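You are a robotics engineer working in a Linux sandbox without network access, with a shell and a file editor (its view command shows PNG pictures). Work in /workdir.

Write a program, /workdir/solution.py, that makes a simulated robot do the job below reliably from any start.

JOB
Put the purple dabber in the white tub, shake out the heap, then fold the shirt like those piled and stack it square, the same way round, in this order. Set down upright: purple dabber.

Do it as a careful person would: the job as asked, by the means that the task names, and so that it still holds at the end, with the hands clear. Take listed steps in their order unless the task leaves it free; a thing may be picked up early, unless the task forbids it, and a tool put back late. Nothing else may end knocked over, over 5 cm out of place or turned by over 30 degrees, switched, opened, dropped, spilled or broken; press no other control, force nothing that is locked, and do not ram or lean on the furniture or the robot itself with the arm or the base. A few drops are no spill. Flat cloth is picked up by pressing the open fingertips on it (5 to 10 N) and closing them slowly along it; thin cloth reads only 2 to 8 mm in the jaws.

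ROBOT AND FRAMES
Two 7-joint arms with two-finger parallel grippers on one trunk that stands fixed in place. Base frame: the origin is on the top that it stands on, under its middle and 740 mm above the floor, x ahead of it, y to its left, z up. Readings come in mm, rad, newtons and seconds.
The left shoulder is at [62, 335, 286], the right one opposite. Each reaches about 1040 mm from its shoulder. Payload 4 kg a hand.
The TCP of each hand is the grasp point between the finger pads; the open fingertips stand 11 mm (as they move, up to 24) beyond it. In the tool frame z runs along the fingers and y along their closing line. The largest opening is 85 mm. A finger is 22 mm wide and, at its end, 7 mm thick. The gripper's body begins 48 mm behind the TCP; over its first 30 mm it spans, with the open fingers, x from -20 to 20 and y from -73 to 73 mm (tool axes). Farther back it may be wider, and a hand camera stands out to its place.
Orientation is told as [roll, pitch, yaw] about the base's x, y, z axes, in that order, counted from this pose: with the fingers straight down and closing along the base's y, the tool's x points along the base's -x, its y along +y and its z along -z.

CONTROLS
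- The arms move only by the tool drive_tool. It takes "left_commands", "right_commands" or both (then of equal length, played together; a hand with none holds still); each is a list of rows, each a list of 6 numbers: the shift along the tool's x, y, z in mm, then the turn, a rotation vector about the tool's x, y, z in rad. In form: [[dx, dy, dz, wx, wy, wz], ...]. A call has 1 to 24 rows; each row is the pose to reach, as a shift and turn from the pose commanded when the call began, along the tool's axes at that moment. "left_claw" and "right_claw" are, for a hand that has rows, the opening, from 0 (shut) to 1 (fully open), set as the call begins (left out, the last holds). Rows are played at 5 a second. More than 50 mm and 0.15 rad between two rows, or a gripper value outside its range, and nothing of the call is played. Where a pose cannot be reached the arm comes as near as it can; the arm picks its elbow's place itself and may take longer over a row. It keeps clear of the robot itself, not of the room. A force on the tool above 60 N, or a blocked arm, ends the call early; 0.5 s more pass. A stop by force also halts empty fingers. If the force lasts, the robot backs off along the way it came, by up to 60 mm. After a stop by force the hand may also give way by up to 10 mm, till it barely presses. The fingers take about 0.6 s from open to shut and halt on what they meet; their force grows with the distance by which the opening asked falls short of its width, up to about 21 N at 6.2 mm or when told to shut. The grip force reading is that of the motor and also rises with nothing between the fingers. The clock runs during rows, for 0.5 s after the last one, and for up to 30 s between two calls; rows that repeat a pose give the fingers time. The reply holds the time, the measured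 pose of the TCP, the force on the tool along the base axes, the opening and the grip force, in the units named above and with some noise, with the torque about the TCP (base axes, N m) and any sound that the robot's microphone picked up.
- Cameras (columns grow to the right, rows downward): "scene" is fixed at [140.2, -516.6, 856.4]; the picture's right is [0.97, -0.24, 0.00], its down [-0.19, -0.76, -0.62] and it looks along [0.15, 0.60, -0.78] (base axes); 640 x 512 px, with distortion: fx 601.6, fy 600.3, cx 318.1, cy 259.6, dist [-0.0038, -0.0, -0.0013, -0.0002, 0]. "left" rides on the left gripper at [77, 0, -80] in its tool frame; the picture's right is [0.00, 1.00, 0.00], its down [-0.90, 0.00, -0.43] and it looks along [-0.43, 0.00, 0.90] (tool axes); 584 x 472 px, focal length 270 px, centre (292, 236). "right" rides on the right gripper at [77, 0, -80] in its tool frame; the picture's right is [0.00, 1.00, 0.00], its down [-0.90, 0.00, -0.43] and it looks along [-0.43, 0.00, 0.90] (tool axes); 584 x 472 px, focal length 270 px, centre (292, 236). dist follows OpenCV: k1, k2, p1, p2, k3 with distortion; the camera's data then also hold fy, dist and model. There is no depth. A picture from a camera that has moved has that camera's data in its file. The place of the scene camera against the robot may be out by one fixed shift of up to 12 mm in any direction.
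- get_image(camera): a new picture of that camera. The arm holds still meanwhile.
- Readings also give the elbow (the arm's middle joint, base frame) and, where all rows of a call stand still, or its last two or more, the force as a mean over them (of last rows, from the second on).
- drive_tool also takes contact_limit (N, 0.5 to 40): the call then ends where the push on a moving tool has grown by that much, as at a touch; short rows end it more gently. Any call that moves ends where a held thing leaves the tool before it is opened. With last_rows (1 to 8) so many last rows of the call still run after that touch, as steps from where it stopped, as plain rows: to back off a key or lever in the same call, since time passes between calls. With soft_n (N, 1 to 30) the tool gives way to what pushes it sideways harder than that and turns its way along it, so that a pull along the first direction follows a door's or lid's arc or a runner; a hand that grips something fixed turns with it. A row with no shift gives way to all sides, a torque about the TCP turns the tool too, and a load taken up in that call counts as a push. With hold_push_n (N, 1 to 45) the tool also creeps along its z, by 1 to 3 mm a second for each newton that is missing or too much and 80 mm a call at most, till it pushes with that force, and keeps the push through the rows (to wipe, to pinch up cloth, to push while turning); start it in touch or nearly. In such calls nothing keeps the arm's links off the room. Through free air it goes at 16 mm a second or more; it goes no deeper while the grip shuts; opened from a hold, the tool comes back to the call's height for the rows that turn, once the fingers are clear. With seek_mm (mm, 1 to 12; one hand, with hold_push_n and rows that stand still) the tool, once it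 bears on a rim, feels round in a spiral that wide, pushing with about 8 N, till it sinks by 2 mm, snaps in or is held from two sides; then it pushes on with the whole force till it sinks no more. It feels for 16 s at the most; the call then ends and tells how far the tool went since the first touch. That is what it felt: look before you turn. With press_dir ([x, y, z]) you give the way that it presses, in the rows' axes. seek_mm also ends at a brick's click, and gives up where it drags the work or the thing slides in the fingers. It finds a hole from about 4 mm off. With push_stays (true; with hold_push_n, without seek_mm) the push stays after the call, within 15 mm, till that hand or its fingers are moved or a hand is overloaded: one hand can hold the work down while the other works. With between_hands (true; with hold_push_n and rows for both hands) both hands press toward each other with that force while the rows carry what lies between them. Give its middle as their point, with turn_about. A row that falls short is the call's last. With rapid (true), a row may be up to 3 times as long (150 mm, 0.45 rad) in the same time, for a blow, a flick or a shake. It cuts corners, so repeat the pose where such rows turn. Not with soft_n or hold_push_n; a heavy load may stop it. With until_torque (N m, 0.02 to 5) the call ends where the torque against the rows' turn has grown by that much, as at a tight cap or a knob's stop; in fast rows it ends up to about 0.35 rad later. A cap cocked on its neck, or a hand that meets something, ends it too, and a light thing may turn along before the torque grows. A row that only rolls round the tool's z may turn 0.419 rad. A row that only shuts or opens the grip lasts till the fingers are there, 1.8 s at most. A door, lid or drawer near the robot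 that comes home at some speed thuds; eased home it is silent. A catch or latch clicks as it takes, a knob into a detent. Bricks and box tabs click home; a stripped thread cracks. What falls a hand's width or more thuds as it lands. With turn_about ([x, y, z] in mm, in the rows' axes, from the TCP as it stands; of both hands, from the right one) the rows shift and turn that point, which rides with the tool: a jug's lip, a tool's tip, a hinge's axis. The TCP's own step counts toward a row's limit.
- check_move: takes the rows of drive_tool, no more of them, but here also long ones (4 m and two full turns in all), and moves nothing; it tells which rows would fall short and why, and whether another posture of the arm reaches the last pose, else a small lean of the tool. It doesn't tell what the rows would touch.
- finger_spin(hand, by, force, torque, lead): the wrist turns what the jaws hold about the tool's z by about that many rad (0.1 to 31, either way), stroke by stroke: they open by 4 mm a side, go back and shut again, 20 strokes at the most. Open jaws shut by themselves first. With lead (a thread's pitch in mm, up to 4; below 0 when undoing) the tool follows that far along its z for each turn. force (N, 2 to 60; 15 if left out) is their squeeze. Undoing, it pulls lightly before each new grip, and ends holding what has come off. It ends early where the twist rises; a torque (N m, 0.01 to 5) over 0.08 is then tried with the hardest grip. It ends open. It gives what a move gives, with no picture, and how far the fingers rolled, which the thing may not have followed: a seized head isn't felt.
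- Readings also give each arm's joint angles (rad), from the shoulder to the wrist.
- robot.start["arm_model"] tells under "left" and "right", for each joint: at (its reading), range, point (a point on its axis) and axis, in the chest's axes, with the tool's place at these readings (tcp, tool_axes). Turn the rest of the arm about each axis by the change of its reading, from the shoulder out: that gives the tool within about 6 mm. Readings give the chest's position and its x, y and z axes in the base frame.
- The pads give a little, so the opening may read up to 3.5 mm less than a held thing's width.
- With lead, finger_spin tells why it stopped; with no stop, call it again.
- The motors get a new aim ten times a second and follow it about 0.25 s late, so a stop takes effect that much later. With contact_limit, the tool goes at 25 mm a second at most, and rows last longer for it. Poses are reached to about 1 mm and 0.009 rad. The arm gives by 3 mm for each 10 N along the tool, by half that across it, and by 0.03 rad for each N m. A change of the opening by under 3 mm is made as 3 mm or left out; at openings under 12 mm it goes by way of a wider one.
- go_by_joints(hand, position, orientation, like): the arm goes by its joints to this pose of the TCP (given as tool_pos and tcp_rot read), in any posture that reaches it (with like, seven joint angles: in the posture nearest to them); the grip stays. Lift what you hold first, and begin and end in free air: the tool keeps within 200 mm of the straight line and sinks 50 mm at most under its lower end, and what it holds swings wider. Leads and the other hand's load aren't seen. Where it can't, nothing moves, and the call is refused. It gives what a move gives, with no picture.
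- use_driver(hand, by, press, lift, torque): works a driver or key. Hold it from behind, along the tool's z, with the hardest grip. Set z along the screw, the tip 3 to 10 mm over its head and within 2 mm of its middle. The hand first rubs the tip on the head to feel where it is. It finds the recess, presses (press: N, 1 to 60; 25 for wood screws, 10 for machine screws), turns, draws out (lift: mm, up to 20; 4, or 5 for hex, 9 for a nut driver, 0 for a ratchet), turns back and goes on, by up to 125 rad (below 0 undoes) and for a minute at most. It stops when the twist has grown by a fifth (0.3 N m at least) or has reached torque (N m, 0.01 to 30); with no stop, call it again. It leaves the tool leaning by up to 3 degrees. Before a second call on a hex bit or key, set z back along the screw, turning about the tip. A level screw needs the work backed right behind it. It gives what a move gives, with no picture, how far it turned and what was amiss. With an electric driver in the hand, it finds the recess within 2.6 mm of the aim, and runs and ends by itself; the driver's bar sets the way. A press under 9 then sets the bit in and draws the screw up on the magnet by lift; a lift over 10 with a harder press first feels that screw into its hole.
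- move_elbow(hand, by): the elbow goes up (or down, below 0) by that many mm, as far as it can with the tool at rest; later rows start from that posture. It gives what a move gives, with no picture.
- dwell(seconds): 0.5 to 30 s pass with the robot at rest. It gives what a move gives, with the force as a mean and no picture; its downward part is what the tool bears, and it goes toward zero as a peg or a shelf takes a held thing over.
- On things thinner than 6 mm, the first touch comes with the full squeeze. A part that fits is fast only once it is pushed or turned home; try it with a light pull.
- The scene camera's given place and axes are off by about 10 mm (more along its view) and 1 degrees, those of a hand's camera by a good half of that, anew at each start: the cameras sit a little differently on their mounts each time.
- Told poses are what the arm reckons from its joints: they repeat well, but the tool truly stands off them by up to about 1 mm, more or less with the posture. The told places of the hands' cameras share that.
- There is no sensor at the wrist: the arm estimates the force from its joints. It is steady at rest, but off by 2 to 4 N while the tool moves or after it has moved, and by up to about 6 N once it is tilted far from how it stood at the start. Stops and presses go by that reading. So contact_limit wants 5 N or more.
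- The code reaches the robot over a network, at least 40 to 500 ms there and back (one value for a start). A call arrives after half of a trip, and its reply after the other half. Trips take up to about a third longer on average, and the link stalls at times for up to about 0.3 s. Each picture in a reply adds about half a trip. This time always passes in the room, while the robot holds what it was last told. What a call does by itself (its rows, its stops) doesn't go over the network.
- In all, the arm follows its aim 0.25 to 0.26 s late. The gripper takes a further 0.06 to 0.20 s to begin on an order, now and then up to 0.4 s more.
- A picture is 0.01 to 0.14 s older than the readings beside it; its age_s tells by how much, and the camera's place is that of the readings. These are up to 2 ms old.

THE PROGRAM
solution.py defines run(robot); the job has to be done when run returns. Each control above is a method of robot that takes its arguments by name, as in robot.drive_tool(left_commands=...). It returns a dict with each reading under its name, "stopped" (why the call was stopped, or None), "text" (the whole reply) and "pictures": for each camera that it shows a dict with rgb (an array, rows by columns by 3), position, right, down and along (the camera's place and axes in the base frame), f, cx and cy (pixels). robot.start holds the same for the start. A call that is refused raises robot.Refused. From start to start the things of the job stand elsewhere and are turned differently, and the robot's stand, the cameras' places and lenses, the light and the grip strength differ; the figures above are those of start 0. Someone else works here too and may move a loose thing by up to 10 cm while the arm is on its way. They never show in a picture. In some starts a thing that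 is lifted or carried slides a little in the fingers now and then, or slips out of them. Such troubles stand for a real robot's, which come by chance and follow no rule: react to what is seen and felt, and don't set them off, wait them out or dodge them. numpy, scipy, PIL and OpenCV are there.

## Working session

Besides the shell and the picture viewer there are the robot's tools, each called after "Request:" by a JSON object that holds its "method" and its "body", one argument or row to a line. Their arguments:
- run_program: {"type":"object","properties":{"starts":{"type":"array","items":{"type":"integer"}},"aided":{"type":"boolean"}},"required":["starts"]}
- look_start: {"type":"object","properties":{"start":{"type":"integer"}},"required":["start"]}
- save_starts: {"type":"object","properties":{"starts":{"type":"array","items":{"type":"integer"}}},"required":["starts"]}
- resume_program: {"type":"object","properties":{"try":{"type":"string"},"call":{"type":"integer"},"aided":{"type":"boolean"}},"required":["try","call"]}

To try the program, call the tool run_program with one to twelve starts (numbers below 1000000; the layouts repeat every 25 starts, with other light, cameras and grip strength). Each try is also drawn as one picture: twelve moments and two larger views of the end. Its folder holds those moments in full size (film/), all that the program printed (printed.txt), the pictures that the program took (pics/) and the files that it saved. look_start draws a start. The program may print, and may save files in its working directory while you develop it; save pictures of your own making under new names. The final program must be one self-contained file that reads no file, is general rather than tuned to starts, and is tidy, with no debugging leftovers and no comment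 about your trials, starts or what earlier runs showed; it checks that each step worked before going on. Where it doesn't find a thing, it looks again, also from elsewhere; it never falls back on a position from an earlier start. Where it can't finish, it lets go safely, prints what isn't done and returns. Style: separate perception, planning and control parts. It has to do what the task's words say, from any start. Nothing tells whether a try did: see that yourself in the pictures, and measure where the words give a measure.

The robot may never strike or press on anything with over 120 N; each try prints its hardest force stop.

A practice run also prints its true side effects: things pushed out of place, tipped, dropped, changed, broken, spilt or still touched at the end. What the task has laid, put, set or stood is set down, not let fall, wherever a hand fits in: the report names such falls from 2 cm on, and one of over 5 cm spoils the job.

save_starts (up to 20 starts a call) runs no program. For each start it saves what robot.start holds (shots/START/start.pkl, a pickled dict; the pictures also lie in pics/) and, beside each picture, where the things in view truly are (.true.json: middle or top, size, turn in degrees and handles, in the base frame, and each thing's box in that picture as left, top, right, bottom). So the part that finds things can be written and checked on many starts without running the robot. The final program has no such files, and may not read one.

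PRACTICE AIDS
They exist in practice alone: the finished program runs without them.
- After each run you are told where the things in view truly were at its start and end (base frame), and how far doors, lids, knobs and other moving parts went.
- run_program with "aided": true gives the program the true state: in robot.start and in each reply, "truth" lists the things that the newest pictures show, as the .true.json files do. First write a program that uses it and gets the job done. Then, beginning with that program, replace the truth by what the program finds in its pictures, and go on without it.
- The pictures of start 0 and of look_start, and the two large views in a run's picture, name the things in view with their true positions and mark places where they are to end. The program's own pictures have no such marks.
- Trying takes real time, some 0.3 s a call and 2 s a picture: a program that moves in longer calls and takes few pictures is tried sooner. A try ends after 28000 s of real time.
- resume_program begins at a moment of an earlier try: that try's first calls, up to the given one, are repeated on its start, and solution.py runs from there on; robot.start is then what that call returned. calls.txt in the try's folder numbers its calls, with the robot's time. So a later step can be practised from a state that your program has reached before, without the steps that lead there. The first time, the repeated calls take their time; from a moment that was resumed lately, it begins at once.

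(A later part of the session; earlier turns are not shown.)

Request:
{"method": "run_program", "body": {
  "starts": [125,127,128,130,131,135,137,138,142,143,144,149],
  "aided": true
}}

```text
start 125: the program ran to its end; ended at 92 s after 42 calls; force stops 0; side effects: none; picture: runs/035_start125/film.png
truly, at the start (base frame, mm): purple dabber middle [426.0, 232.0, 25.0], turned 113.0 degrees; dabber tub top [441.0, -231.0, 4.0], turned 102.0 degrees; yellow painting shirt middle [246.0, -223.0, 32.0], its own corners (two of the hem, then the upper outer ends) [[242.0, -174.0, 1.0], [267.0, -235.0, 1.0], [298.0, -294.0, 1.0], [184.0, -185.0, 1.0]], the middle of its top edge [270.0, -257.0, 34.0], 19% lying open; orange dabber middle [405.0, -207.0, 29.0], turned 102.0 degrees; white tub middle [441.0, -231.0, 20.0], turned 102.0 degrees
truly, at the end (base frame, mm): purple dabber middle [454.0, -238.0, 29.0], turned 106.0 degrees; dabber tub top [441.0, -231.0, 4.0], turned 102.0 degrees; yellow painting shirt middle [246.0, -223.0, 32.0], its own corners (two of the hem, then the upper outer ends) [[242.0, -174.0, 1.0], [267.0, -235.0, 1.0], [298.0, -294.0, 1.0], [184.0, -185.0, 1.0]], the middle of its top edge [270.0, -257.0, 34.0], 19% lying open; orange dabber middle [405.0, -207.0, 29.0], turned 102.0 degrees; white tub middle [441.0, -231.0, 20.0], turned 102.0 degrees; folded blue painting shirt middle [300.0, 433.0, 35.0], turned 107.0 degrees; folded red painting shirt middle [294.0, 428.0, 14.0], turned 106.0 degrees; shirt tray middle [298.0, 430.0, 7.0], turned 107.0 degrees

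start 127: the program ran to its end; ended at 107 s after 41 calls; force stops 0; side effects: none; picture: runs/035_start127/film.png
truly, at the start (base frame, mm): purple dabber middle [435.0, 203.0, 25.0], turned 84.0 degrees; dabber tub top [386.0, -290.0, 4.0], turned 96.0 degrees; yellow painting shirt middle [204.0, -195.0, 32.0], its own corners (two of the hem, then the upper outer ends) [[222.0, -150.0, 1.0], [217.0, -215.0, 1.0], [217.0, -282.0, 1.0], [166.0, -132.0, 1.0]], the middle of its top edge [209.0, -236.0, 34.0], 19% lying open; white tub middle [386.0, -290.0, 20.0], turned 96.0 degrees; orange dabber middle [352.0, -263.0, 29.0], turned 96.0 degrees
truly, at the end (base frame, mm): purple dabber middle [398.0, -304.0, 29.0], turned -98.0 degrees; dabber tub top [386.0, -290.0, 4.0], turned 96.0 degrees; yellow painting shirt middle [204.0, -195.0, 32.0], its own corners (two of the hem, then the upper outer ends) [[222.0, -150.0, 1.0], [217.0, -215.0, 1.0], [217.0, -282.0, 1.0], [166.0, -132.0, 1.0]], the middle of its top edge [209.0, -236.0, 34.0], 19% lying open; orange dabber middle [352.0, -263.0, 29.0], turned 96.0 degrees; folded blue painting shirt middle [321.0, 409.0, 35.0], turned 103.0 degrees; white tub middle [386.0, -290.0, 20.0], turned 96.0 degrees; shirt tray middle [319.0, 407.0, 7.0], turned 103.0 degrees

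start 128: the program ran to its end; ended at 172 s after 71 calls; force stops 0; side effects: none; picture: runs/035_start128/film.png
truly, at the start (base frame, mm): purple dabber middle [463.0, 230.0, 25.0], turned 85.0 degrees; dabber tub top [454.0, -260.0, 4.0], turned 120.0 degrees; yellow painting shirt middle [197.0, -120.0, 32.0], its own corners (two of the hem, then the upper outer ends) [[225.0, -80.0, 1.0], [207.0, -143.0, 1.0], [193.0, -208.0, 1.0], [173.0, -51.0, 1.0]], the middle of its top edge [194.0, -162.0, 34.0], 19% lying open; orange dabber middle [412.0, -248.0, 29.0], turned 120.0 degrees; white tub middle [454.0, -260.0, 20.0], turned 120.0 degrees
truly, at the end (base frame, mm): purple dabber middle [469.0, -309.0, 29.0], turned 40.0 degrees; dabber tub top [453.0, -298.0, 4.0], turned 111.0 degrees; yellow painting shirt middle [197.0, -120.0, 32.0], its own corners (two of the hem, then the upper outer ends) [[225.0, -80.0, 1.0], [207.0, -143.0, 1.0], [193.0, -208.0, 1.0], [173.0, -51.0, 1.0]], the middle of its top edge [194.0, -162.0, 34.0], 19% lying open; folded blue painting shirt middle [385.0, 395.0, 35.0], turned 89.0 degrees; orange dabber middle [412.0, -277.0, 29.0], turned 111.0 degrees; white tub middle [453.0, -298.0, 20.0], turned 111.0 degrees; folded red painting shirt middle [379.0, 396.0, 14.0], turned 88.0 degrees; shirt tray middle [382.0, 394.0, 7.0], turned 88.0 degrees

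start 130: the program ran to its end; ended at 178 s after 95 calls; force stops 0; side effects: dabber purple was dropped, not set down; purple dabber was let fall 5 cm into its place; picture: runs/035_start130/film.png
truly, at the start (base frame, mm): purple dabber middle [441.0, 229.0, 25.0], turned 95.0 degrees; dabber tub top [449.0, -309.0, 4.0], turned 114.0 degrees; yellow painting shirt middle [204.0, -189.0, 32.0], its own corners (two of the hem, then the upper outer ends) [[228.0, -147.0, 1.0], [215.0, -211.0, 1.0], [207.0, -278.0, 1.0], [174.0, -123.0, 1.0]], the middle of its top edge [204.0, -231.0, 34.0], 19% lying open; orange dabber middle [408.0, -293.0, 29.0], turned 114.0 degrees; white tub middle [449.0, -309.0, 20.0], turned 114.0 degrees
truly, at the end (base frame, mm): purple dabber middle [466.0, -316.0, 19.0], turned -154.0 degrees; dabber tub top [444.0, -300.0, 4.0], turned 114.0 degrees; yellow painting shirt middle [204.0, -189.0, 32.0], its own corners (two of the hem, then the upper outer ends) [[228.0, -147.0, 1.0], [215.0, -211.0, 1.0], [207.0, -278.0, 1.0], [174.0, -123.0, 1.0]], the middle of its top edge [204.0, -231.0, 34.0], 19% lying open; orange dabber middle [403.0, -285.0, 29.0], turned 114.0 degrees; folded blue painting shirt middle [319.0, 386.0, 35.0], turned 89.0 degrees; white tub middle [444.0, -300.0, 20.0], turned 114.0 degrees; folded red painting shirt middle [312.0, 387.0, 14.0], turned 88.0 degrees; shirt tray middle [316.0, 385.0, 7.0], turned 88.0 degrees

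start 131: the program ran to its end; ended at 123 s after 57 calls; force stops 0; side effects: none; picture: runs/035_start131/film.png
truly, at the start (base frame, mm): purple dabber middle [460.0, 211.0, 25.0], turned 72.0 degrees; dabber tub top [423.0, -320.0, 4.0], turned 58.0 degrees; yellow painting shirt middle [252.0, -206.0, 32.0], its own corners (two of the hem, then the upper outer ends) [[285.0, -169.0, 1.0], [259.0, -230.0, 1.0], [237.0, -293.0, 1.0], [237.0, -135.0, 1.0]], the middle of its top edge [244.0, -247.0, 34.0], 19% lying open; white tub middle [423.0, -320.0, 20.0], turned 58.0 degrees; orange dabber middle [413.0, -277.0, 29.0], turned 58.0 degrees
truly, at the end (base frame, mm): purple dabber middle [427.0, -336.0, 29.0], turned -101.0 degrees; dabber tub top [423.0, -320.0, 4.0], turned 58.0 degrees; yellow painting shirt middle [252.0, -206.0, 32.0], its own corners (two of the hem, then the upper outer ends) [[285.0, -169.0, 1.0], [259.0, -230.0, 1.0], [237.0, -293.0, 1.0], [237.0, -135.0, 1.0]], the middle of its top edge [244.0, -247.0, 34.0], 19% lying open; orange dabber middle [413.0, -278.0, 29.0], turned 58.0 degrees; folded blue painting shirt middle [342.0, 412.0, 35.0], turned 96.0 degrees; white tub middle [423.0, -320.0, 20.0], turned 58.0 degrees; folded red painting shirt middle [333.0, 406.0, 14.0], turned 95.0 degrees; shirt tray middle [339.0, 410.0, 7.0], turned 96.0 degrees

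start 135: the program ran to its end; ended at 162 s after 76 calls; force stops 0; side effects: none; picture: runs/035_start135/film.png
truly, at the start (base frame, mm): purple dabber middle [419.0, -97.0, 25.0], turned 75.0 degrees; dabber tub top [396.0, -623.0, 4.0], turned 120.0 degrees; yellow painting shirt middle [248.0, -492.0, 32.0], its own corners (two of the hem, then the upper outer ends) [[280.0, -455.0, 1.0], [255.0, -516.0, 1.0], [235.0, -579.0, 1.0], [232.0, -421.0, 1.0]], the middle of its top edge [241.0, -533.0, 34.0], 19% lying open; orange dabber middle [353.0, -611.0, 29.0], turned 120.0 degrees; white tub middle [396.0, -623.0, 20.0], turned 120.0 degrees; folded blue painting shirt middle [334.0, 129.0, 35.0], turned 96.0 degrees; folded red painting shirt middle [325.0, 124.0, 14.0], turned 95.0 degrees; shirt tray middle [331.0, 127.0, 7.0], turned 95.0 degrees
truly, at the end (base frame, mm): purple dabber middle [407.0, -629.0, 29.0], turned 120.0 degrees; dabber tub top [395.0, -623.0, 4.0], turned 120.0 degrees; yellow painting shirt middle [248.0, -492.0, 32.0], its own corners (two of the hem, then the upper outer ends) [[280.0, -455.0, 1.0], [255.0, -516.0, 1.0], [235.0, -579.0, 1.0], [232.0, -421.0, 1.0]], the middle of its top edge [241.0, -533.0, 34.0], 19% lying open; folded blue painting shirt middle [334.0, 129.0, 35.0], turned 96.0 degrees; folded red painting shirt middle [325.0, 124.0, 14.0], turned 95.0 degrees

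start 137: the program ran to its end; ended at 165 s after 78 calls; force stops 0; side effects: none; picture: runs/035_start137/film.png
truly, at the start (base frame, mm): purple dabber middle [414.0, 108.0, 25.0], turned 115.0 degrees; dabber tub top [415.0, -404.0, 4.0], turned 92.0 degrees; yellow painting shirt middle [257.0, -283.0, 32.0], its own corners (two of the hem, then the upper outer ends) [[257.0, -234.0, 1.0], [277.0, -296.0, 1.0], [302.0, -359.0, 1.0], [199.0, -239.0, 1.0]], the middle of its top edge [277.0, -319.0, 34.0], 19% lying open; white tub middle [415.0, -404.0, 20.0], turned 92.0 degrees; orange dabber middle [383.0, -374.0, 29.0], turned 92.0 degrees
truly, at the end (base frame, mm): purple dabber middle [430.0, -411.0, 29.0], turned 144.0 degrees; dabber tub top [415.0, -404.0, 4.0], turned 92.0 degrees; yellow painting shirt middle [257.0, -283.0, 32.0], its own corners (two of the hem, then the upper outer ends) [[257.0, -234.0, 1.0], [277.0, -296.0, 1.0], [302.0, -359.0, 1.0], [199.0, -239.0, 1.0]], the middle of its top edge [277.0, -319.0, 34.0], 19% lying open; folded blue painting shirt middle [308.0, 315.0, 35.0], turned 103.0 degrees; orange dabber middle [383.0, -374.0, 29.0], turned 92.0 degrees; folded red painting shirt middle [301.0, 307.0, 14.0], turned 102.0 degrees; white tub middle [415.0, -404.0, 20.0], turned 92.0 degrees; shirt tray middle [305.0, 313.0, 7.0], turned 102.0 degrees

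start 138: the program ran to its end; ended at 136 s after 58 calls; force stops 0; side effects: none; picture: runs/035_start138/film.png
truly, at the start (base frame, mm): purple dabber middle [451.0, 278.0, 25.0], turned 86.0 degrees; dabber tub top [445.0, -89.0, 4.0], turned 74.0 degrees; yellow painting shirt middle [220.0, -171.0, 32.0], its own corners (two of the hem, then the upper outer ends) [[231.0, -124.0, 1.0], [237.0, -189.0, 1.0], [248.0, -255.0, 1.0], [173.0, -116.0, 1.0]], the middle of its top edge [233.0, -211.0, 34.0], 19% lying open; white tub middle [445.0, -89.0, 20.0], turned 74.0 degrees; orange dabber middle [424.0, -50.0, 29.0], turned 74.0 degrees; folded blue painting shirt middle [334.0, 460.0, 35.0], turned 79.0 degrees
truly, at the end (base frame, mm): purple dabber middle [452.0, -111.0, 29.0], turned 76.0 degrees; dabber tub top [445.0, -89.0, 4.0], turned 74.0 degrees; yellow painting shirt middle [220.0, -171.0, 32.0], its own corners (two of the hem, then the upper outer ends) [[231.0, -124.0, 1.0], [237.0, -189.0, 1.0], [248.0, -255.0, 1.0], [173.0, -116.0, 1.0]], the middle of its top edge [233.0, -211.0, 34.0], 19% lying open; folded blue painting shirt middle [334.0, 460.0, 35.0], turned 79.0 degrees; folded red painting shirt middle [328.0, 466.0, 14.0], turned 78.0 degrees

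start 142: the program ran to its end; ended at 161 s after 92 calls; force stops 0; side effects: dabber purple was dropped, not set down; purple dabber was let fall 5 cm into its place; picture: runs/035_start142/film.png
truly, at the start (base frame, mm): purple dabber middle [454.0, 223.0, 25.0], turned 81.0 degrees; dabber tub top [389.0, -314.0, 4.0], turned 71.0 degrees; yellow painting shirt middle [174.0, -166.0, 32.0], its own corners (two of the hem, then the upper outer ends) [[181.0, -118.0, 1.0], [192.0, -183.0, 1.0], [208.0, -248.0, 1.0], [122.0, -115.0, 1.0]], the middle of its top edge [189.0, -205.0, 34.0], 19% lying open; white tub middle [389.0, -314.0, 20.0], turned 71.0 degrees; orange dabber middle [370.0, -274.0, 29.0], turned 71.0 degrees
truly, at the end (base frame, mm): purple dabber middle [390.0, -343.0, 19.0], turned 71.0 degrees; dabber tub top [387.0, -314.0, 4.0], turned 70.0 degrees; yellow painting shirt middle [174.0, -166.0, 32.0], its own corners (two of the hem, then the upper outer ends) [[181.0, -118.0, 1.0], [192.0, -183.0, 1.0], [208.0, -248.0, 1.0], [122.0, -115.0, 1.0]], the middle of its top edge [189.0, -205.0, 34.0], 19% lying open; orange dabber middle [364.0, -273.0, 29.0], turned 70.0 degrees; white tub middle [387.0, -314.0, 20.0], turned 70.0 degrees; folded blue painting shirt middle [302.0, 419.0, 35.0], turned 102.0 degrees; folded red painting shirt middle [295.0, 411.0, 14.0], turned 101.0 degrees; shirt tray middle [300.0, 417.0, 7.0], turned 101.0 degrees

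start 143: the program ran to its end; ended at 163 s after 76 calls; force stops 0; side effects: none; picture: runs/035_start143/film.png
truly, at the start (base frame, mm): purple dabber middle [463.0, 217.0, 25.0], turned 109.0 degrees; dabber tub top [347.0, -353.0, 4.0], turned 111.0 degrees; yellow painting shirt middle [177.0, -162.0, 32.0], its own corners (two of the hem, then the upper outer ends) [[196.0, -117.0, 1.0], [188.0, -182.0, 1.0], [189.0, -249.0, 1.0], [140.0, -99.0, 1.0]], the middle of its top edge [182.0, -203.0, 34.0], 19% lying open; orange dabber middle [307.0, -335.0, 29.0], turned 111.0 degrees; white tub middle [347.0, -353.0, 20.0], turned 111.0 degrees
truly, at the end (base frame, mm): purple dabber middle [358.0, -360.0, 29.0], turned 114.0 degrees; dabber tub top [347.0, -353.0, 4.0], turned 111.0 degrees; yellow painting shirt middle [177.0, -162.0, 32.0], its own corners (two of the hem, then the upper outer ends) [[196.0, -117.0, 1.0], [188.0, -182.0, 1.0], [189.0, -249.0, 1.0], [140.0, -99.0, 1.0]], the middle of its top edge [182.0, -203.0, 34.0], 19% lying open; orange dabber middle [307.0, -335.0, 29.0], turned 111.0 degrees; folded blue painting shirt middle [337.0, 431.0, 35.0], turned 62.0 degrees; white tub middle [347.0, -353.0, 20.0], turned 111.0 degrees; folded red painting shirt middle [333.0, 428.0, 14.0], turned 61.0 degrees; shirt tray middle [333.0, 431.0, 7.0], turned 62.0 degrees

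start 144: the program ran to its end; ended at 118 s after 54 calls; force stops 0; side effects: none; picture: runs/035_start144/film.png
truly, at the start (base frame, mm): purple dabber middle [426.0, 208.0, 25.0], turned 71.0 degrees; dabber tub top [441.0, -332.0, 4.0], turned 56.0 degrees; yellow painting shirt middle [187.0, -201.0, 32.0], its own corners (two of the hem, then the upper outer ends) [[191.0, -152.0, 1.0], [206.0, -216.0, 1.0], [227.0, -279.0, 1.0], [132.0, -153.0, 1.0]], the middle of its top edge [205.0, -238.0, 34.0], 19% lying open; orange dabber middle [433.0, -289.0, 29.0], turned 56.0 degrees; white tub middle [441.0, -332.0, 20.0], turned 56.0 degrees
truly, at the end (base frame, mm): purple dabber middle [445.0, -344.0, 29.0], turned 90.0 degrees; dabber tub top [441.0, -332.0, 4.0], turned 56.0 degrees; yellow painting shirt middle [187.0, -201.0, 32.0], its own corners (two of the hem, then the upper outer ends) [[191.0, -152.0, 1.0], [206.0, -216.0, 1.0], [227.0, -279.0, 1.0], [132.0, -153.0, 1.0]], the middle of its top edge [205.0, -238.0, 34.0], 19% lying open; orange dabber middle [433.0, -289.0, 29.0], turned 56.0 degrees; folded blue painting shirt middle [322.0, 417.0, 35.0], turned 91.0 degrees; white tub middle [441.0, -332.0, 20.0], turned 56.0 degrees; folded red painting shirt middle [315.0, 416.0, 14.0], turned 90.0 degrees; shirt tray middle [319.0, 416.0, 7.0], turned 90.0 degrees

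start 149: the program ran to its end; ended at 167 s after 75 calls; force stops 0; side effects: purple dabber was let fall 4 cm into its place; picture: runs/035_start149/film.png
truly, at the start (base frame, mm): purple dabber middle [435.0, 268.0, 25.0], turned 118.0 degrees; dabber tub top [432.0, -250.0, 4.0], turned 96.0 degrees; yellow painting shirt middle [242.0, -34.0, 32.0], its own corners (two of the hem, then the upper outer ends) [[254.0, 13.0, 1.0], [259.0, -52.0, 1.0], [268.0, -118.0, 1.0], [196.0, 22.0, 1.0]], the middle of its top edge [254.0, -74.0, 34.0], 19% lying open; white tub middle [432.0, -250.0, 20.0], turned 96.0 degrees; orange dabber middle [397.0, -222.0, 29.0], turned 96.0 degrees; folded blue painting shirt middle [337.0, 463.0, 35.0], turned 102.0 degrees; folded red painting shirt middle [330.0, 455.0, 14.0], turned 101.0 degrees
truly, at the end (base frame, mm): purple dabber middle [442.0, -257.0, 29.0], turned 77.0 degrees; dabber tub top [432.0, -250.0, 4.0], turned 96.0 degrees; yellow painting shirt middle [242.0, -34.0, 32.0], its own corners (two of the hem, then the upper outer ends) [[254.0, 13.0, 1.0], [259.0, -52.0, 1.0], [268.0, -118.0, 1.0], [196.0, 22.0, 1.0]], the middle of its top edge [254.0, -74.0, 34.0], 19% lying open; orange dabber middle [398.0, -223.0, 29.0], turned 96.0 degrees; white tub middle [432.0, -250.0, 20.0], turned 96.0 degrees
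```

```bash
cd /workdir; ls; ls src dev; wc -l src/*.py; cat dev/build.sh
```

```text
dev
pics
runs
shots
solution.py
src
src_v2
src_v3
src_v4pre
start0
viz
dev:
build.sh
c1.py
c2.py
c3.py
c4.py
c5.py
cam.py
crop.py
cs.py
cs2.py
cs3.py
d1.py
d2.py
d3.py
d4.py
d5.py
d6.py
d7.py
db.py
db2.py
dl.sh
dry.py
ds.py
e1.py
e10.py
e11.py
e12.py
e13.py
e14.py
e15.py
e16.py
e17.py
e2.py
e3.py
e4.py
e5.py
e6.py
e7.py
e8.py
e9.py
endv.py
fake.py
fin.py
h1.py
hm.py
k1.py
k2.py
k3.py
k4.py
last.py
lay.py
lg.sh
lib0.py
lib1.py
log.py
m1.py
m2.py
montage.py
ov.py
p1.py
p2.py
p3.py
pat.py
pk.py
r1.py
r2.py
r3.py
rc.py
room.py
row.py
show.py
sim.py
simall.sh
sl.py
sm.sh
st.py
st2.py
st3.py
st4.py
st5.py
sv.py
t1.py
t2.py
t3.py
ten.py
top.py
tr.py
x1.py
x2.py
x3.py
x4.py
x5.py
x6.py
xb.sh
xhead.py

src:
a_head.py
b_see.py
c_plan.py
d_act.py
e_job.py
  201 src/a_head.py
  376 src/b_see.py
  536 src/c_plan.py
  196 src/d_act.py
  282 src/e_job.py
 1591 total
#!/bin/bash
# build.sh job_file [nolog]
cd /workdir; cat src/a_head.py src/b_see.py src/c_plan.py src/d_act.py $1 > solution.py; [ "$2" = nolog ] || cat dev/log.py >> solution.py
```

```bash
cd /workdir; cat src/a_head.py src/b_see.py
```

```text
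"""Put the purple dabber in the tub, shake out the shirt, fold it and stack it on the pile.

The file has four parts: geometry, perception, planning and control.
Lengths are in mm, angles in degrees, and places in the base frame.
"""
import itertools
from contextlib import suppress
from dataclasses import dataclass

import cv2
import numpy as np
from scipy import linalg, ndimage, spatial, stats
from scipy.spatial.transform import Rotation

HANDS = ("left", "right")


class Unfinished(Exception):
    """A step of the job cannot be done."""


# ----------------------------------------------------------------------------
# Geometry
# ----------------------------------------------------------------------------

SHOULDER = {"left": np.array([60.0, 330.0, 286.0]), "right": np.array([60.0, -330.0, 286.0])}
UPPER_ARM, FOREARM, WRIST_TO_TCP = 420.8, 314.4, 309.5
WRIST_REACH = (268.0, 712.0)
WRIST_BEND, WRIST_ROLL = 108.0, 155.0
REAR_LIMIT = -130.0
FULL_OPENING, FINGER_WIDTH = 85.0, 22.0
CAMERA_IN_TOOL, CAMERA_PLAY = np.array([79.0, 0.0, -79.0]), np.array([4.0, 4.0, 8.0])
CAMERA_AXES = np.array([[0.0, 1.0, 0.0], [-0.9018, 0.0, -0.4321], [-0.4321, 0.0, 0.9018]])
TOOL_AT_ZERO = np.diag([-1.0, 1.0, -1.0])
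# Spheres (centre, radius) that cover a hand, in the tool frame, and the camera mast.
HAND_SPHERES = np.array([
    [0, 0, 5, 22], [0, 30, -50, 32], [0, -30, -50, 32], [0, 0, -100, 44], [0, 0, -150, 46], [0, 0, -205, 48],
    [0, 0, -260, 52], [0, 0, -310, 56], [80, 0, -85, 26], [58, 0, -165, 36], [-48, 0, -140, 24]], float)
MAST_SPHERES = np.array([[0, 0, 25, 52], [25, 0, 75, 32], [0, 0, 150, 30], [-25, 0, 250, 30], [-55, 0, 350, 30]], float)


def vec(*values):
    return np.array(values, float)


def unit(angle):
    return vec(np.cos(np.radians(angle)), np.sin(np.radians(angle)))


def bearing(v):
    v = np.asarray(v, float)
    return np.degrees(np.arctan2(v[..., 1], v[..., 0]))


def wrap(angle):
    return (angle + 180.0) % 360.0 - 180.0


def length(v):
    return np.linalg.norm(v, axis=-1)


def at_height(xy, z):
    xy = np.asarray(xy, float)[..., :2]
    return np.concatenate([xy, np.broadcast_to(z, xy.shape[:-1])[..., None]], -1)


def finger_reach(opening):
    """How far the fingertips stand beyond the TCP."""
    return np.sqrt(57.0 ** 2 - (0.4265 * opening) ** 2) - 33.0


@dataclass
class Frame:
    """A place and a heading on the table; local coordinates are (along, to the left)."""
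    origin: np.ndarray
    heading: float

    @property
    def axes(self):
        return np.array([unit(self.heading), unit(self.heading + 90)])

    def world(self, local):
        return self.origin + np.asarray(local, float) @ self.axes

    def local(self, xy):
        return (np.asarray(xy, float)[..., :2] - self.origin) @ self.axes.T


@dataclass
class Block:
    """A box that stands on the table; cut tells that it was seen only in part."""
    frame: Frame
    size: tuple
    top: float
    cut: bool = False

    @property
    def place(self):
        return self.frame.origin

    def distance(self, xy):
        """The distance from its outline, below zero inside."""
        out = np.abs(self.frame.local(xy)) - np.array(self.size) / 2
        return length(np.maximum(out, 0)) + np.minimum(out.max(-1), 0)


def pose(point, z, heading, lean=(0.0, 0.0)):
    """A hand pose [x, y, z, heading, lean x, lean y].

    x, y, z is the point between the ends of the shut fingers. The heading is the side
    that the camera is on; the jaws close across it. The lean is the way that the body
    of the hand is tipped from upright, and by how much. Rows of poses may be blended.
    """
    return vec(point[0], point[1], z, heading, lean[0], lean[1])


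def tool_frames(poses):
    """TCP places and tool axes of an array of poses."""
    flat = np.reshape(poses, (-1, 6))
    tip = Rotation.from_rotvec(np.radians(np.c_[-flat[:, 5], flat[:, 4], np.zeros(len(flat))]))
    turn = Rotation.from_rotvec(np.radians(flat[:, 3:4]) * vec(0, 0, 1))
    axes = (tip * turn).as_matrix() * vec(1, -1, -1)
    tcp = flat[:, :3] - axes[:, :, 2] * finger_reach(0.0)
    shape = np.shape(poses)[:-1]
    return tcp.reshape(*shape, 3), axes.reshape(*shape, 3, 3)


def pose_of(hand, tcp, axes):
    """The inverse of tool_frames, with the heading counted on from the arm's own direction."""
    up = -axes[:, 2]
    lean = unit(bearing(up)) * np.degrees(np.arccos(np.clip(up[2], -1, 1)))
    upright = Rotation.from_rotvec(np.radians([lean[1], -lean[0], 0])).apply(axes[:, 0])
    point = tcp + axes[:, 2] * finger_reach(0.0)
    arm = bearing(tcp + up * WRIST_TO_TCP - SHOULDER[hand])
    return pose(point, point[2], arm + wrap(bearing(upright) - arm), lean)


class Posture:
    """The elbow-up posture of one arm at each of an array of poses."""

    def __init__(self, hand, poses):
        self.hand = hand
        self.tcp, self.axes = tool_frames(poses)
        self.wrist = self.tcp - self.axes[..., 2] * WRIST_TO_TCP
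        reach = self.wrist - SHOULDER[hand]
        self.span, self.swing = length(reach), bearing(reach)
        span = np.clip(self.span, 120, UPPER_ARM + FOREARM - 0.01)
        self.pitch = np.arctan2(length(reach[..., :2]), reach[..., 2]) - np.arccos(
            (UPPER_ARM ** 2 + span ** 2 - FOREARM ** 2) / (2 * UPPER_ARM * span))
        self.fold = np.arccos((span ** 2 - UPPER_ARM ** 2 - FOREARM ** 2) / (2 * UPPER_ARM * FOREARM))
        out = reach[..., :2] / length(reach[..., :2])[..., None]
        self.elbow = SHOULDER[hand] + UPPER_ARM * at_height(out * np.sin(self.pitch)[..., None], np.cos(self.pitch))
        forearm = (self.wrist - self.elbow) / length(self.wrist - self.elbow)[..., None]
        self.bend = np.degrees(np.arccos(np.clip((forearm * self.axes[..., 2]).sum(-1), -1, 1)))
        self.roll = np.asarray(poses)[..., 3] - self.swing

    def rearmost_elbow(self, sag=70.0):
        """The least x that the elbow can come to when the arm lets it sink a little."""
        line = (self.wrist - SHOULDER[self.hand]) / self.span[..., None]
        middle = SHOULDER[self.hand] + line * ((self.elbow - SHOULDER[self.hand]) * line).sum(-1, keepdims=True)
        up = self.elbow - middle
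        aside = np.cross(line, up)
        limit = np.arccos(1 - sag / np.maximum(up[..., 2], sag / 2))
        angle = np.clip(np.arctan2(-aside[..., 0], -up[..., 0]), -limit, limit)
        return middle[..., 0] + up[..., 0] * np.cos(angle) + aside[..., 0] * np.sin(angle)

    def spheres(self):
        """Centres and radii of spheres that cover the arm from the upper arm on; they grow toward the elbow, which strays."""
        shoulder, parts = SHOULDER[self.hand], np.linspace(0.15, 0.85, 5)[:, None]
        hand = self.tcp[..., None, :] + np.einsum("...ij,kj->...ki", self.axes, HAND_SPHERES[:, :3])
        fore = self.wrist[..., None, :] + parts * (self.elbow - self.wrist)[..., None, :]
        upper = self.elbow[..., None, :] + np.linspace(0, 0.85, 7)[:, None] * (shoulder - self.elbow)[..., None, :]
        return np.concatenate([hand, fore, upper], -2), np.r_[HAND_SPHERES[:, 3], np.linspace(52, 75, 5), np.linspace(80, 54, 7)]

    def joints(self):
        """The seven joint angles (rad) of a single pose."""
        swing = np.radians(self.swing)
        forearm = Rotation.from_euler("ZY", [swing, self.pitch + self.fold]).as_matrix()
        j5, j6, j7 = Rotation.from_matrix(forearm.T @ self.axes * vec(-1, -1, 1)).as_euler("ZYZ")
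        side = 1 if self.hand == "left" else -1
        return [float(j) for j in (-side * swing, self.pitch, 0, self.fold, side * j5, j6, side * j7)]


def sphere_gap(a, b):
    (centres_a, radii_a), (centres_b, radii_b) = a, b
    squares = ((centres_a ** 2).sum(-1)[..., :, None] + (centres_b ** 2).sum(-1)[..., None, :]
               - 2 * centres_a @ np.swapaxes(centres_b, -1, -2))
    return (np.sqrt(np.maximum(squares, 0)) - radii_a[:, None] - radii_b).min((-1, -2))


def column(hand):
    """Spheres that cover the fixed part of an arm."""
    return at_height(np.tile(SHOULDER[hand], (6, 1)), np.linspace(30, 290, 6)), np.full(6, 52.0)


def body_gap(hand, centres, radii):
    """The room between the spheres of one arm and the camera mast, or between its hand and its own column."""
    count = len(HAND_SPHERES)
    return np.minimum(sphere_gap((centres, radii), (MAST_SPHERES[:, :3], MAST_SPHERES[:, 3])),
                      sphere_gap((centres[..., :count, :], radii[:count]), column(hand)))


# ----------------------------------------------------------------------------
# Perception
# ----------------------------------------------------------------------------

DABBER_WIDTH, DABBER_HEIGHT, LYING_MIDDLE, LYING_DROOP = 34.0, 50.0, 15.0, 9.0
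DABBER_PROFILE = ((11, 17), (19, 17), (24, 7.5), (35, 7.5), (39, 11.5), (49, 11.5))
TUB_SIDE, TUB_HEIGHT, TUB_FLOOR = 115.0, 40.0, 4.0
PILE_HEIGHT, PILE_ROUNDING, TRAY_BORDER = 46.0, 12.0, 28.0
HEAP_HEIGHT, HEM_WIDTH, SHIRT_LENGTH = 115.0, 312.0, 430.0
HALF_AREA, SPREAD_AREA = 68000.0, 115000.0
RELEASE_DRIFT = 80.0
CLEAR_ROWS = 280


def disc(radius):
    return cv2.getStructuringElement(cv2.MORPH_ELLIPSE, (2 * radius + 1, 2 * radius + 1))


def closed(mask, radius):
    return cv2.morphologyEx(mask.astype(np.uint8), cv2.MORPH_CLOSE, disc(radius)) > 0


def opened(mask, radius):
    return cv2.morphologyEx(mask.astype(np.uint8), cv2.MORPH_OPEN, disc(radius)) > 0


def largest(mask):
    """The largest patch of a mask, with its holes filled."""
    labels, count = ndimage.label(mask)
    return ndimage.binary_fill_holes(labels == 1 + np.argmax(np.bincount(labels.ravel())[1:])) if count else mask


def pixels_of(mask):
    return np.argwhere(mask)[:, ::-1].astype(float)


def border_of(mask):
    contours, _ = cv2.findContours(mask.astype(np.uint8), cv2.RETR_EXTERNAL, cv2.CHAIN_APPROX_NONE)
    return max(contours, key=len)[:, 0].astype(float)


def camera_shift(pictures):
    """How far a hand camera sits off its told place, along its own axes, from the edges of the open pads."""
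    red = np.mean([picture["rgb"][..., 0] for picture in pictures], 0, np.float32)
    light = np.log(cv2.GaussianBlur(red, (0, 0), 0.7) + 20)
    focus, middle = pictures[0]["f"], vec(pictures[0]["cx"], pictures[0]["cy"]) - 0.5
    x, y, z = FINGER_WIDTH / 2, FULL_OPENING / 2, finger_reach(FULL_OPENING) - 1
    edges = [((x, y + 1, z), (x, y + 6, z), (0, 0, 1)), ((x - 2, y, z), (2 - x, y, z), (0, -1, 0)),
             ((-x, y, z - 3), (-x, y, z - 30), (0, -1, 0))]
    shift = np.zeros(3)
    for step, count, gap in ((1.5, 15, 1.4), (0.3, 9, 0.8)):
        beside = np.array([np.vstack([np.linspace(a, b, 10) + side * vec(*out) for a, b, out in edges]) for side in (gap, -gap)])
        beside = (np.concatenate([beside, beside * vec(1, -1, 1)], 1) - CAMERA_IN_TOOL) @ CAMERA_AXES.T
        shifts = shift + step * (np.indices([2 * count + 1] * 3).reshape(3, -1).T - count)
        seen = beside - shifts[:, None, None]
        pixels = middle + focus * seen[..., :2] / seen[..., 2:]
        values = ndimage.map_coordinates(light, [pixels[..., 1], pixels[..., 0]], order=1)
        contrast = np.clip(values[:, 0] - values[:, 1], -0.1, 0.6).mean(1)
        shift = shifts[np.argmax(contrast - 0.006 * length(shifts / CAMERA_PLAY) ** 2)]
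    return shift if contrast.max() > 0.25 else np.zeros(3)


class View:
    """A picture of a hand camera, with its colours sorted out."""

    def __init__(self, picture, shift, robot_parts):
        self.rgb = np.ascontiguousarray(picture["rgb"], np.uint8)
        self.axes = np.array([picture[name] for name in ("right", "down", "along")], float)
        self.place = np.array(picture["position"], float) + shift @ self.axes
        self.focus, self.middle = picture["f"], vec(picture["cx"], picture["cy"]) - 0.5
        self.clear = self.clear_of(robot_parts)
        red, green, blue = cv2.GaussianBlur(self.rgb.astype(np.float32), (0, 0), 0.8).transpose(2, 0, 1)
        # The lack of blue sets the yellow shirt off from the wood, and the wood from what is white or grey.
        tan = (green - blue) / np.minimum(1, (green + 5) / 180)
        warm = (red > green) & (green > blue + 28) & (green > 120) & (green < 245) & (red - green < 1.1 * (green - blue))
        tans = tan[warm] if warm.any() else vec(55)
        wood = np.percentile(tans[tans < np.percentile(tans, 25) + 30], 90)
        self.yellow = (tan > wood + 17) & (red - green < 0.75 * (green - blue)) & (green > 40) & (red > green - 8)
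        self.red = (red - green > 55) & (red - green > 1.15 * (green - blue)) & (red > blue + 50)
        self.purple = (blue > green + 22) & (red > green + 8)
        self.blue = (blue > red + 22) & (green > red + 12)
        self.wood = (tan > wood - 26) & (red >= green - 8)
        self.white = (tan < wood - 26) & (green > 90) & ~self.blue
        self.tan = np.where(self.blue, 0.85, np.clip(tan / wood, 0, 0.85))
        self.glare = green > 246

    def clear_of(self, robot_parts):
        """The pixels in which no part of the robot stands."""
        clear = np.ones(self.rgb.shape[:2], np.uint8)
        clear[CLEAR_ROWS:] = 0
        for centres, radii in robot_parts:
            for centre, radius in zip(centres, radii):
                depth = (centre - self.place) @ self.axes[2]
                if depth > radius:
                    cv2.circle(clear, [int(v) for v in self.project(centre)], int(self.focus * radius / depth), 0, -1)
        return clear > 0

    def project(self, points):
        seen = (points - self.place) @ self.axes.T
        return self.middle + self.focus * seen[..., :2] / np.maximum(seen[..., 2:], 1)

    def on_plane(self, pixels, z):
        """The places at a given height that these pixels show."""
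        rays = at_height((pixels - self.middle) / self.focus, 1.0) @ self.axes
        return self.place[:2] + rays[..., :2] * (z - self.place[2]) / np.minimum(rays[..., 2:], -0.05)

    def sample(self, mask, places, z):
        """What a mask holds at a grid of places at a given height."""
        pixels = self.project(at_height(places, z)).astype(np.float32)
        return cv2.remap(mask.astype(np.float32), pixels[..., 0], pixels[..., 1], cv2.INTER_LINEAR)

    def near(self, block, margin, z):
        """The pixels that show the surroundings of a block."""
        places = self.on_plane(np.indices(self.clear.shape).transpose(1, 2, 0)[..., ::-1], z)
        return block.distance(places) < margin

    def cuts(self, mask):
        """Whether a patch runs out of the picture or down to the fingers."""
        return bool(mask[:2].any() or mask[CLEAR_ROWS - 2:].any() or mask[:, :2].any() or mask[:, -2:].any())


def grid(x_range, y_range, step):
    return np.stack(np.meshgrid(np.arange(*x_range, step), np.arange(*y_range, step), indexing="ij"), -1).astype(float)


def find_table(views):
    """The table top, as far as the views show it; it ends where the colour of the wood falls off."""
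    places = grid((100, 900), (-1200, 1201), 4)
    seen = sum(view.sample(view.clear, places, 0) for view in views)
    tan = sum(view.sample(view.tan * view.clear, places, 0) for view in views) / np.maximum(seen, 0.01)
    tan[seen < 0.9] = np.nan

    def end(lines, stations):
        shown = np.isfinite(lines).sum(1) > 25
        profile, stations = np.nanpercentile(lines[shown], 65, axis=1), stations[shown]
        fall = profile[:-4] - profile[4:]
        return stations[np.argmax(ndimage.uniform_filter1d(fall, 3)) + 2] if fall.max() > 0.14 else stations[-1]

    x, y = places[:, 0, 0], places[0, :, 1]
    front = end(tan[x > 350][:, abs(y) < 380], x[x > 350])
    across = tan[x < front - 10].T
    left, right = end(across[y > 300], y[y > 300]), end(across[y < -300][::-1], y[y < -300][::-1])
    return Block(Frame(vec(0, (left + right) / 2), 0), (2 * front, left - right), 0)


def find_tub(view, around=None):
    """The white square with wood round it, as a block, or None."""
    step = 4 if around is None else 2
    area = ((100, 700), (-1100, 1100)) if around is None else [(v - 200, v + 200) for v in around]
    places = grid(*area, step)
    white = view.sample((view.white | view.red) & view.clear, places, TUB_HEIGHT)
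    wood = view.sample(view.wood & ~view.red & view.clear, places, TUB_HEIGHT)
    offsets = grid(*[(-96, 97)] * 2, step)
    best = (0.42, None)
    for heading in range(0, 90, 2 * step):
        out = Block(Frame(vec(0, 0), heading), (TUB_SIDE - 20, TUB_SIDE - 20), 0).distance(offsets) - 10
        inside, rim, ring = (np.float32(part / part.sum()) for part in (out < 0, abs(out + 5) < 5, abs(out - 6) < 6))
        score = (cv2.filter2D(white - 2 * wood, -1, (inside + rim) / 2) + cv2.filter2D(wood - white, -1, ring)) / 2
        at = np.unravel_index(score.argmax(), score.shape)
        if score[at] > best[0]:
            shown = view.sample(view.clear, places[at] + offsets, TUB_HEIGHT)[out < 0].mean()
            best = (score[at], Block(Frame(places[at], heading), (TUB_SIDE, TUB_SIDE), TUB_HEIGHT, shown < 0.9))
    return best[1]


def shows_tub(view, tub):
    """Whether the tub is where it was, as far as this view shows that place."""
    places = tub.frame.world(grid(*[(-48, 49)] * 2, 4))
    seen = view.clear & ~view.purple & ~view.red
    return view.sample(view.wood & seen, places, TUB_HEIGHT).sum() < 0.12 * view.sample(seen, places, TUB_HEIGHT).sum()


def find_in_tub(view, tub):
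    """The orange dabber that is in the tub already, as a block, or None."""
    patch = largest(opened(view.red & view.near(tub, 0, 30), 1))
    if patch.sum() < 25:
        return None
    return Block(Frame(view.on_plane(pixels_of(patch).mean(0), 33), 0), (DABBER_WIDTH,) * 2, TUB_FLOOR + DABBER_HEIGHT)


@dataclass
class Dabber:
    """Where the purple dabber's middle is, and for one that lies, the direction from its foot to its knob."""
    place: np.ndarray
    lying: float = None
    cut: bool = False

    def silhouette(self, view):
        """The pixels that its purple part would fill."""
        level, down = unit(LYING_DROOP)
        axis = vec(0, 0, 1) if self.lying is None else at_height(level * unit(self.lying), -down)
        middle = at_height(self.place, DABBER_HEIGHT / 2 if self.lying is None else LYING_MIDDLE)
        circle = unit(np.arange(0, 360, 20)).T @ linalg.null_space(axis[None]).T
        rings = [view.project(middle + axis * (z - DABBER_HEIGHT / 2) + radius * circle) for z, radius in DABBER_PROFILE]
        mask = np.zeros(view.clear.shape, np.uint8)
        for pair in zip(rings, rings[1:]):
            cv2.fillConvexPoly(mask, cv2.convexHull(np.int32(16 * np.vstack(pair))), 1, shift=4)
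        return mask > 0


def find_dabber(view):
    """The purple dabber, standing or lying as fits its patch best, or None."""
    patch = largest(opened(view.purple, 1))
    if patch.sum() < 25:
        return None
    seen = view.on_plane(pixels_of(patch).mean(0), DABBER_HEIGHT / 2)
    options = []
    for lying in (None, *range(0, 360, 10)):
        shape = Dabber(seen, lying).silhouette(view)
        if shape.any():
            dabber = Dabber(2 * seen - view.on_plane(pixels_of(shape).mean(0), DABBER_HEIGHT / 2), lying)
            shape = dabber.silhouette(view)
            options.append(((shape & patch).sum() / (shape | patch).sum() + 0.04 * (lying is None), dabber))
    return max(options, key=lambda option: option[0])[1] if options else None


def find_pile(view):
    """The top shirt of the pile, as a block that heads from its collar to its fold, or None."""
    patch = largest(opened(view.blue & view.clear, 1))
    if patch.sum() < 400:
        return None
    middle, size, heading = cv2.minAreaRect(view.on_plane(border_of(patch), PILE_HEIGHT - 4).astype(np.float32))
    frame = Frame(vec(*middle), heading + 90 * (size[1] > size[0]))
    # The print lies nearer to the fold than to the collar.
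    printed = pixels_of(patch & ~view.blue)
    if len(printed) and frame.local(view.on_plane(printed.mean(0), PILE_HEIGHT))[0] < 0:
        frame.heading += 180
    frame.heading = wrap(frame.heading)
    return Block(frame, (max(size) + PILE_ROUNDING, min(size) + PILE_ROUNDING), PILE_HEIGHT, view.cuts(patch))


@dataclass
class Corner:
    place: np.ndarray
    outward: float
    angle: float


class Outline:
    """The edge of the shirt as seen from above: points 2 mm apart, anticlockwise."""

    def __init__(self, view, patch, z):
        points = ndimage.gaussian_filter1d(view.on_plane(border_of(patch), z), 1.0, axis=0, mode="wrap")
        self.area = cv2.contourArea(points.astype(np.float32), oriented=True)
        points = points[::1 if self.area > 0 else -1]
        points = np.vstack([points, points[:1]])
        run = np.r_[0, np.cumsum(length(np.diff(points, axis=0)))]
        self.points = np.stack([np.interp(np.arange(0, run[-1], 2.0), run, v) for v in points.T], -1)
        self.area, self.cut = abs(self.area), view.cuts(patch)
        self.place = (self.points.min(0) + self.points.max(0)) / 2
        roof = largest(opened(view.red & patch, 1))
        seen = roof.sum() * ((view.place[2] - z) / view.focus) ** 2
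        self.roof = view.on_plane(pixels_of(roof).mean(0), z) if seen > 400 else None

    def corners(self, reach, bluntest):
        """The corners that point outward, judged over a given length of the edge to both sides."""
        count = int(reach / 2)
        before, after = self.points - np.roll(self.points, count, 0), np.roll(self.points, -count, 0) - self.points
        turn = wrap(bearing(after) - bearing(before))
        peaks = (turn == ndimage.maximum_filter1d(turn, 2 * count + 1, mode="wrap")) & (turn > 180 - bluntest)
        return [Corner(self.points[k], bearing(before[k]) + turn[k] / 2 - 90, 180 - turn[k])
                for k in np.flatnonzero(peaks)]

    def sides(self, frame, stations):
        """The right and the left edge, across a frame, at given distances along it."""
        along, across = frame.local(self.points).T
        near = np.abs(along - np.clip(stations, along.min(), along.max())[:, None]) < 2.5
        return np.where(near, across, np.inf).min(1), np.where(near, across, -np.inf).max(1)

    def ends(self, frame, offsets):
        """The near and the far end, along a frame, at given distances to its left."""
        return self.sides(Frame(frame.origin, frame.heading - 90), -np.asarray(offsets, float))

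    def block(self, top):
        middle, size, heading = cv2.minAreaRect(self.points.astype(np.float32))
        return Block(Frame(vec(*middle), heading), size, top)


def find_shirt(view, z):
    """The outline of the yellow shirt, taken to be at a given height, or None."""
    rough = largest(closed(opened(view.yellow, 1), 3))
    if rough.sum() < 500:
        return None
    # Colour models made from this picture settle the edge where sun or shade hides the yellow.
    away, within = ndimage.distance_transform_edt(~rough), ndimage.distance_transform_edt(rough)
    labels = np.select([within > 3, rough | (view.glare & (away < 12)), away < 25],
                       [cv2.GC_FGD, cv2.GC_PR_FGD, cv2.GC_PR_BGD], cv2.GC_BGD).astype(np.uint8)
    window = ndimage.find_objects((away < 45).astype(int))[0]
    cv2.setRNGSeed(0)
    labels[window] = cv2.grabCut(view.rgb[window].copy(), labels[window].copy(), None, np.zeros((1, 65)),
                                 np.zeros((1, 65)), 3, cv2.GC_INIT_WITH_MASK)[0]
    return Outline(view, largest(opened(labels % 2 == 1, 1)), z)


def find_hem(outline, heading=None):
    """The frame and the width of the edge that looks most like the hem, or None.

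    The heading, if there is one, is the likely direction from the hem into the shirt.
    """
    edge = spatial.cKDTree(outline.points)
    best = (14.0, None)
    for a, b in itertools.permutations(outline.corners(36, 140), 2):
        width, frame = length(b.place - a.place), Frame((a.place + b.place) / 2, bearing(b.place - a.place) + 90)
        shape = np.vstack([np.linspace((0, -width / 2), (0, width / 2), 12),
                           *[np.linspace((20, side), (160, side), 8) for side in (-HEM_WIDTH / 2, HEM_WIDTH / 2)]])
        beyond = -frame.local(outline.points)[:, 0].min()
        misfit = edge.query(frame.world(shape))[0].mean() + abs(width - HEM_WIDTH + 10) / 8 + max(0, beyond - 20) / 3
        misfit += 5 * (heading is not None and abs(wrap(frame.heading - heading)) > 45)
        if misfit < best[0]:
            best = (misfit, (frame, width))
    log('hem', best, 'roof', outline.roof, 'area', outline.area)
    return best[1]


def find_loose_hem(outline, released):
    """The frame and the width of a straight edge from a place where a hand let go to a free, square corner, or None."""
    if outline.area < HALF_AREA or not len(released):
        return None
    edge = spatial.cKDTree(outline.points)
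    best = (16.0, None)
    for a, b in itertools.permutations(outline.corners(36, 140), 2):
        width, frame = length(b.place - a.place), Frame((a.place + b.place) / 2, bearing(b.place - a.place) + 90)
        (near, _), (far, angle) = sorted((length(released - end.place).min(), end.angle) for end in (a, b))
        beyond = -frame.local(outline.points)[:, 0].min()
        misfit = edge.query(np.linspace(a.place, b.place, 14))[0].mean() + abs(width - HEM_WIDTH + 22) / 20
        misfit += max(0, beyond - 20) / 3 + abs(angle - 90) / 8 + near / 30
        if near < RELEASE_DRIFT and far > 120 and 170 < width < 345 and misfit < best[0]:
            best = (misfit, (frame, width))
    log('hem loose', best)
    return best[1]


def along_the_sides(outline, frame):
    """The frame of a flat shirt: in the middle of its hem, heading along its sides."""
    for _ in range(2):
        stations = np.arange(40, 230, 10.0)
        slope, start = stats.theilslopes(np.mean(outline.sides(frame, stations), 0), stations)[:2]
        frame = Frame(frame.world((0, start)), frame.heading + np.degrees(np.arctan(slope)))
        frame.origin = frame.world((np.median(outline.ends(frame, np.arange(-70, 71, 10))[0]), 0))
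    return frame


def across_the_fold(outline, frame):
    """The frame of a shirt that is folded in half: on the fold, heading square from it through body and collar."""
    for _ in range(2):
        offsets = np.arange(-120, 121, 10.0)
        slope, start = stats.theilslopes(outline.ends(frame, offsets)[0], offsets)[:2]
        frame = Frame(frame.world((start, 0)), frame.heading - np.degrees(np.arctan(slope)))
        collar = collar_tips(outline, frame) - vec(15, 20)
        frame.origin = frame.world((0, np.mean(outline.sides(frame, np.r_[20, 35, 50, collar]))))
    return frame


def collar_tips(outline, frame):
    """How far along a frame the shirt reaches."""
    return np.mean([outline.ends(frame, side * np.arange(15, 76, 5))[1].max() for side in (-1, 1)])


def lies_flat(outline, frame):
    """Whether the shirt has its full length and, at the waist, its full width."""
    right, left = outline.sides(frame, np.arange(60, 201, 20.0))
    return collar_tips(outline, frame) > SHIRT_LENGTH - 22 and np.abs(left - right - HEM_WIDTH).mean() < 20


def packet_error(outline, pile):
    """By how much the folded shirt misses what is allowed: in place, in size, or by sticking out. At most zero if neat."""
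    half = np.array(pile.size) / 2
    ends = np.array(outline.ends(pile.frame, np.linspace(-0.8, 0.8, 15) * half[1]))
    sides = np.array(outline.sides(pile.frame, np.linspace(-0.8, 0.8, 15) * half[0]))
    edges = np.array([np.percentile(edge * sign, 75) for pair in (ends, sides) for edge, sign in zip(pair, (-1, 1))])
    edges = edges.reshape(2, 2)
    points = pile.frame.local(outline.points)
    sticking_out = np.c_[-points.min(0), points.max(0)] - edges
    return max(np.abs(edges - half[:, None]).max() - 21, np.abs(edges.sum(1) - pile.size).max() - 23, sticking_out.max() - 15)
```

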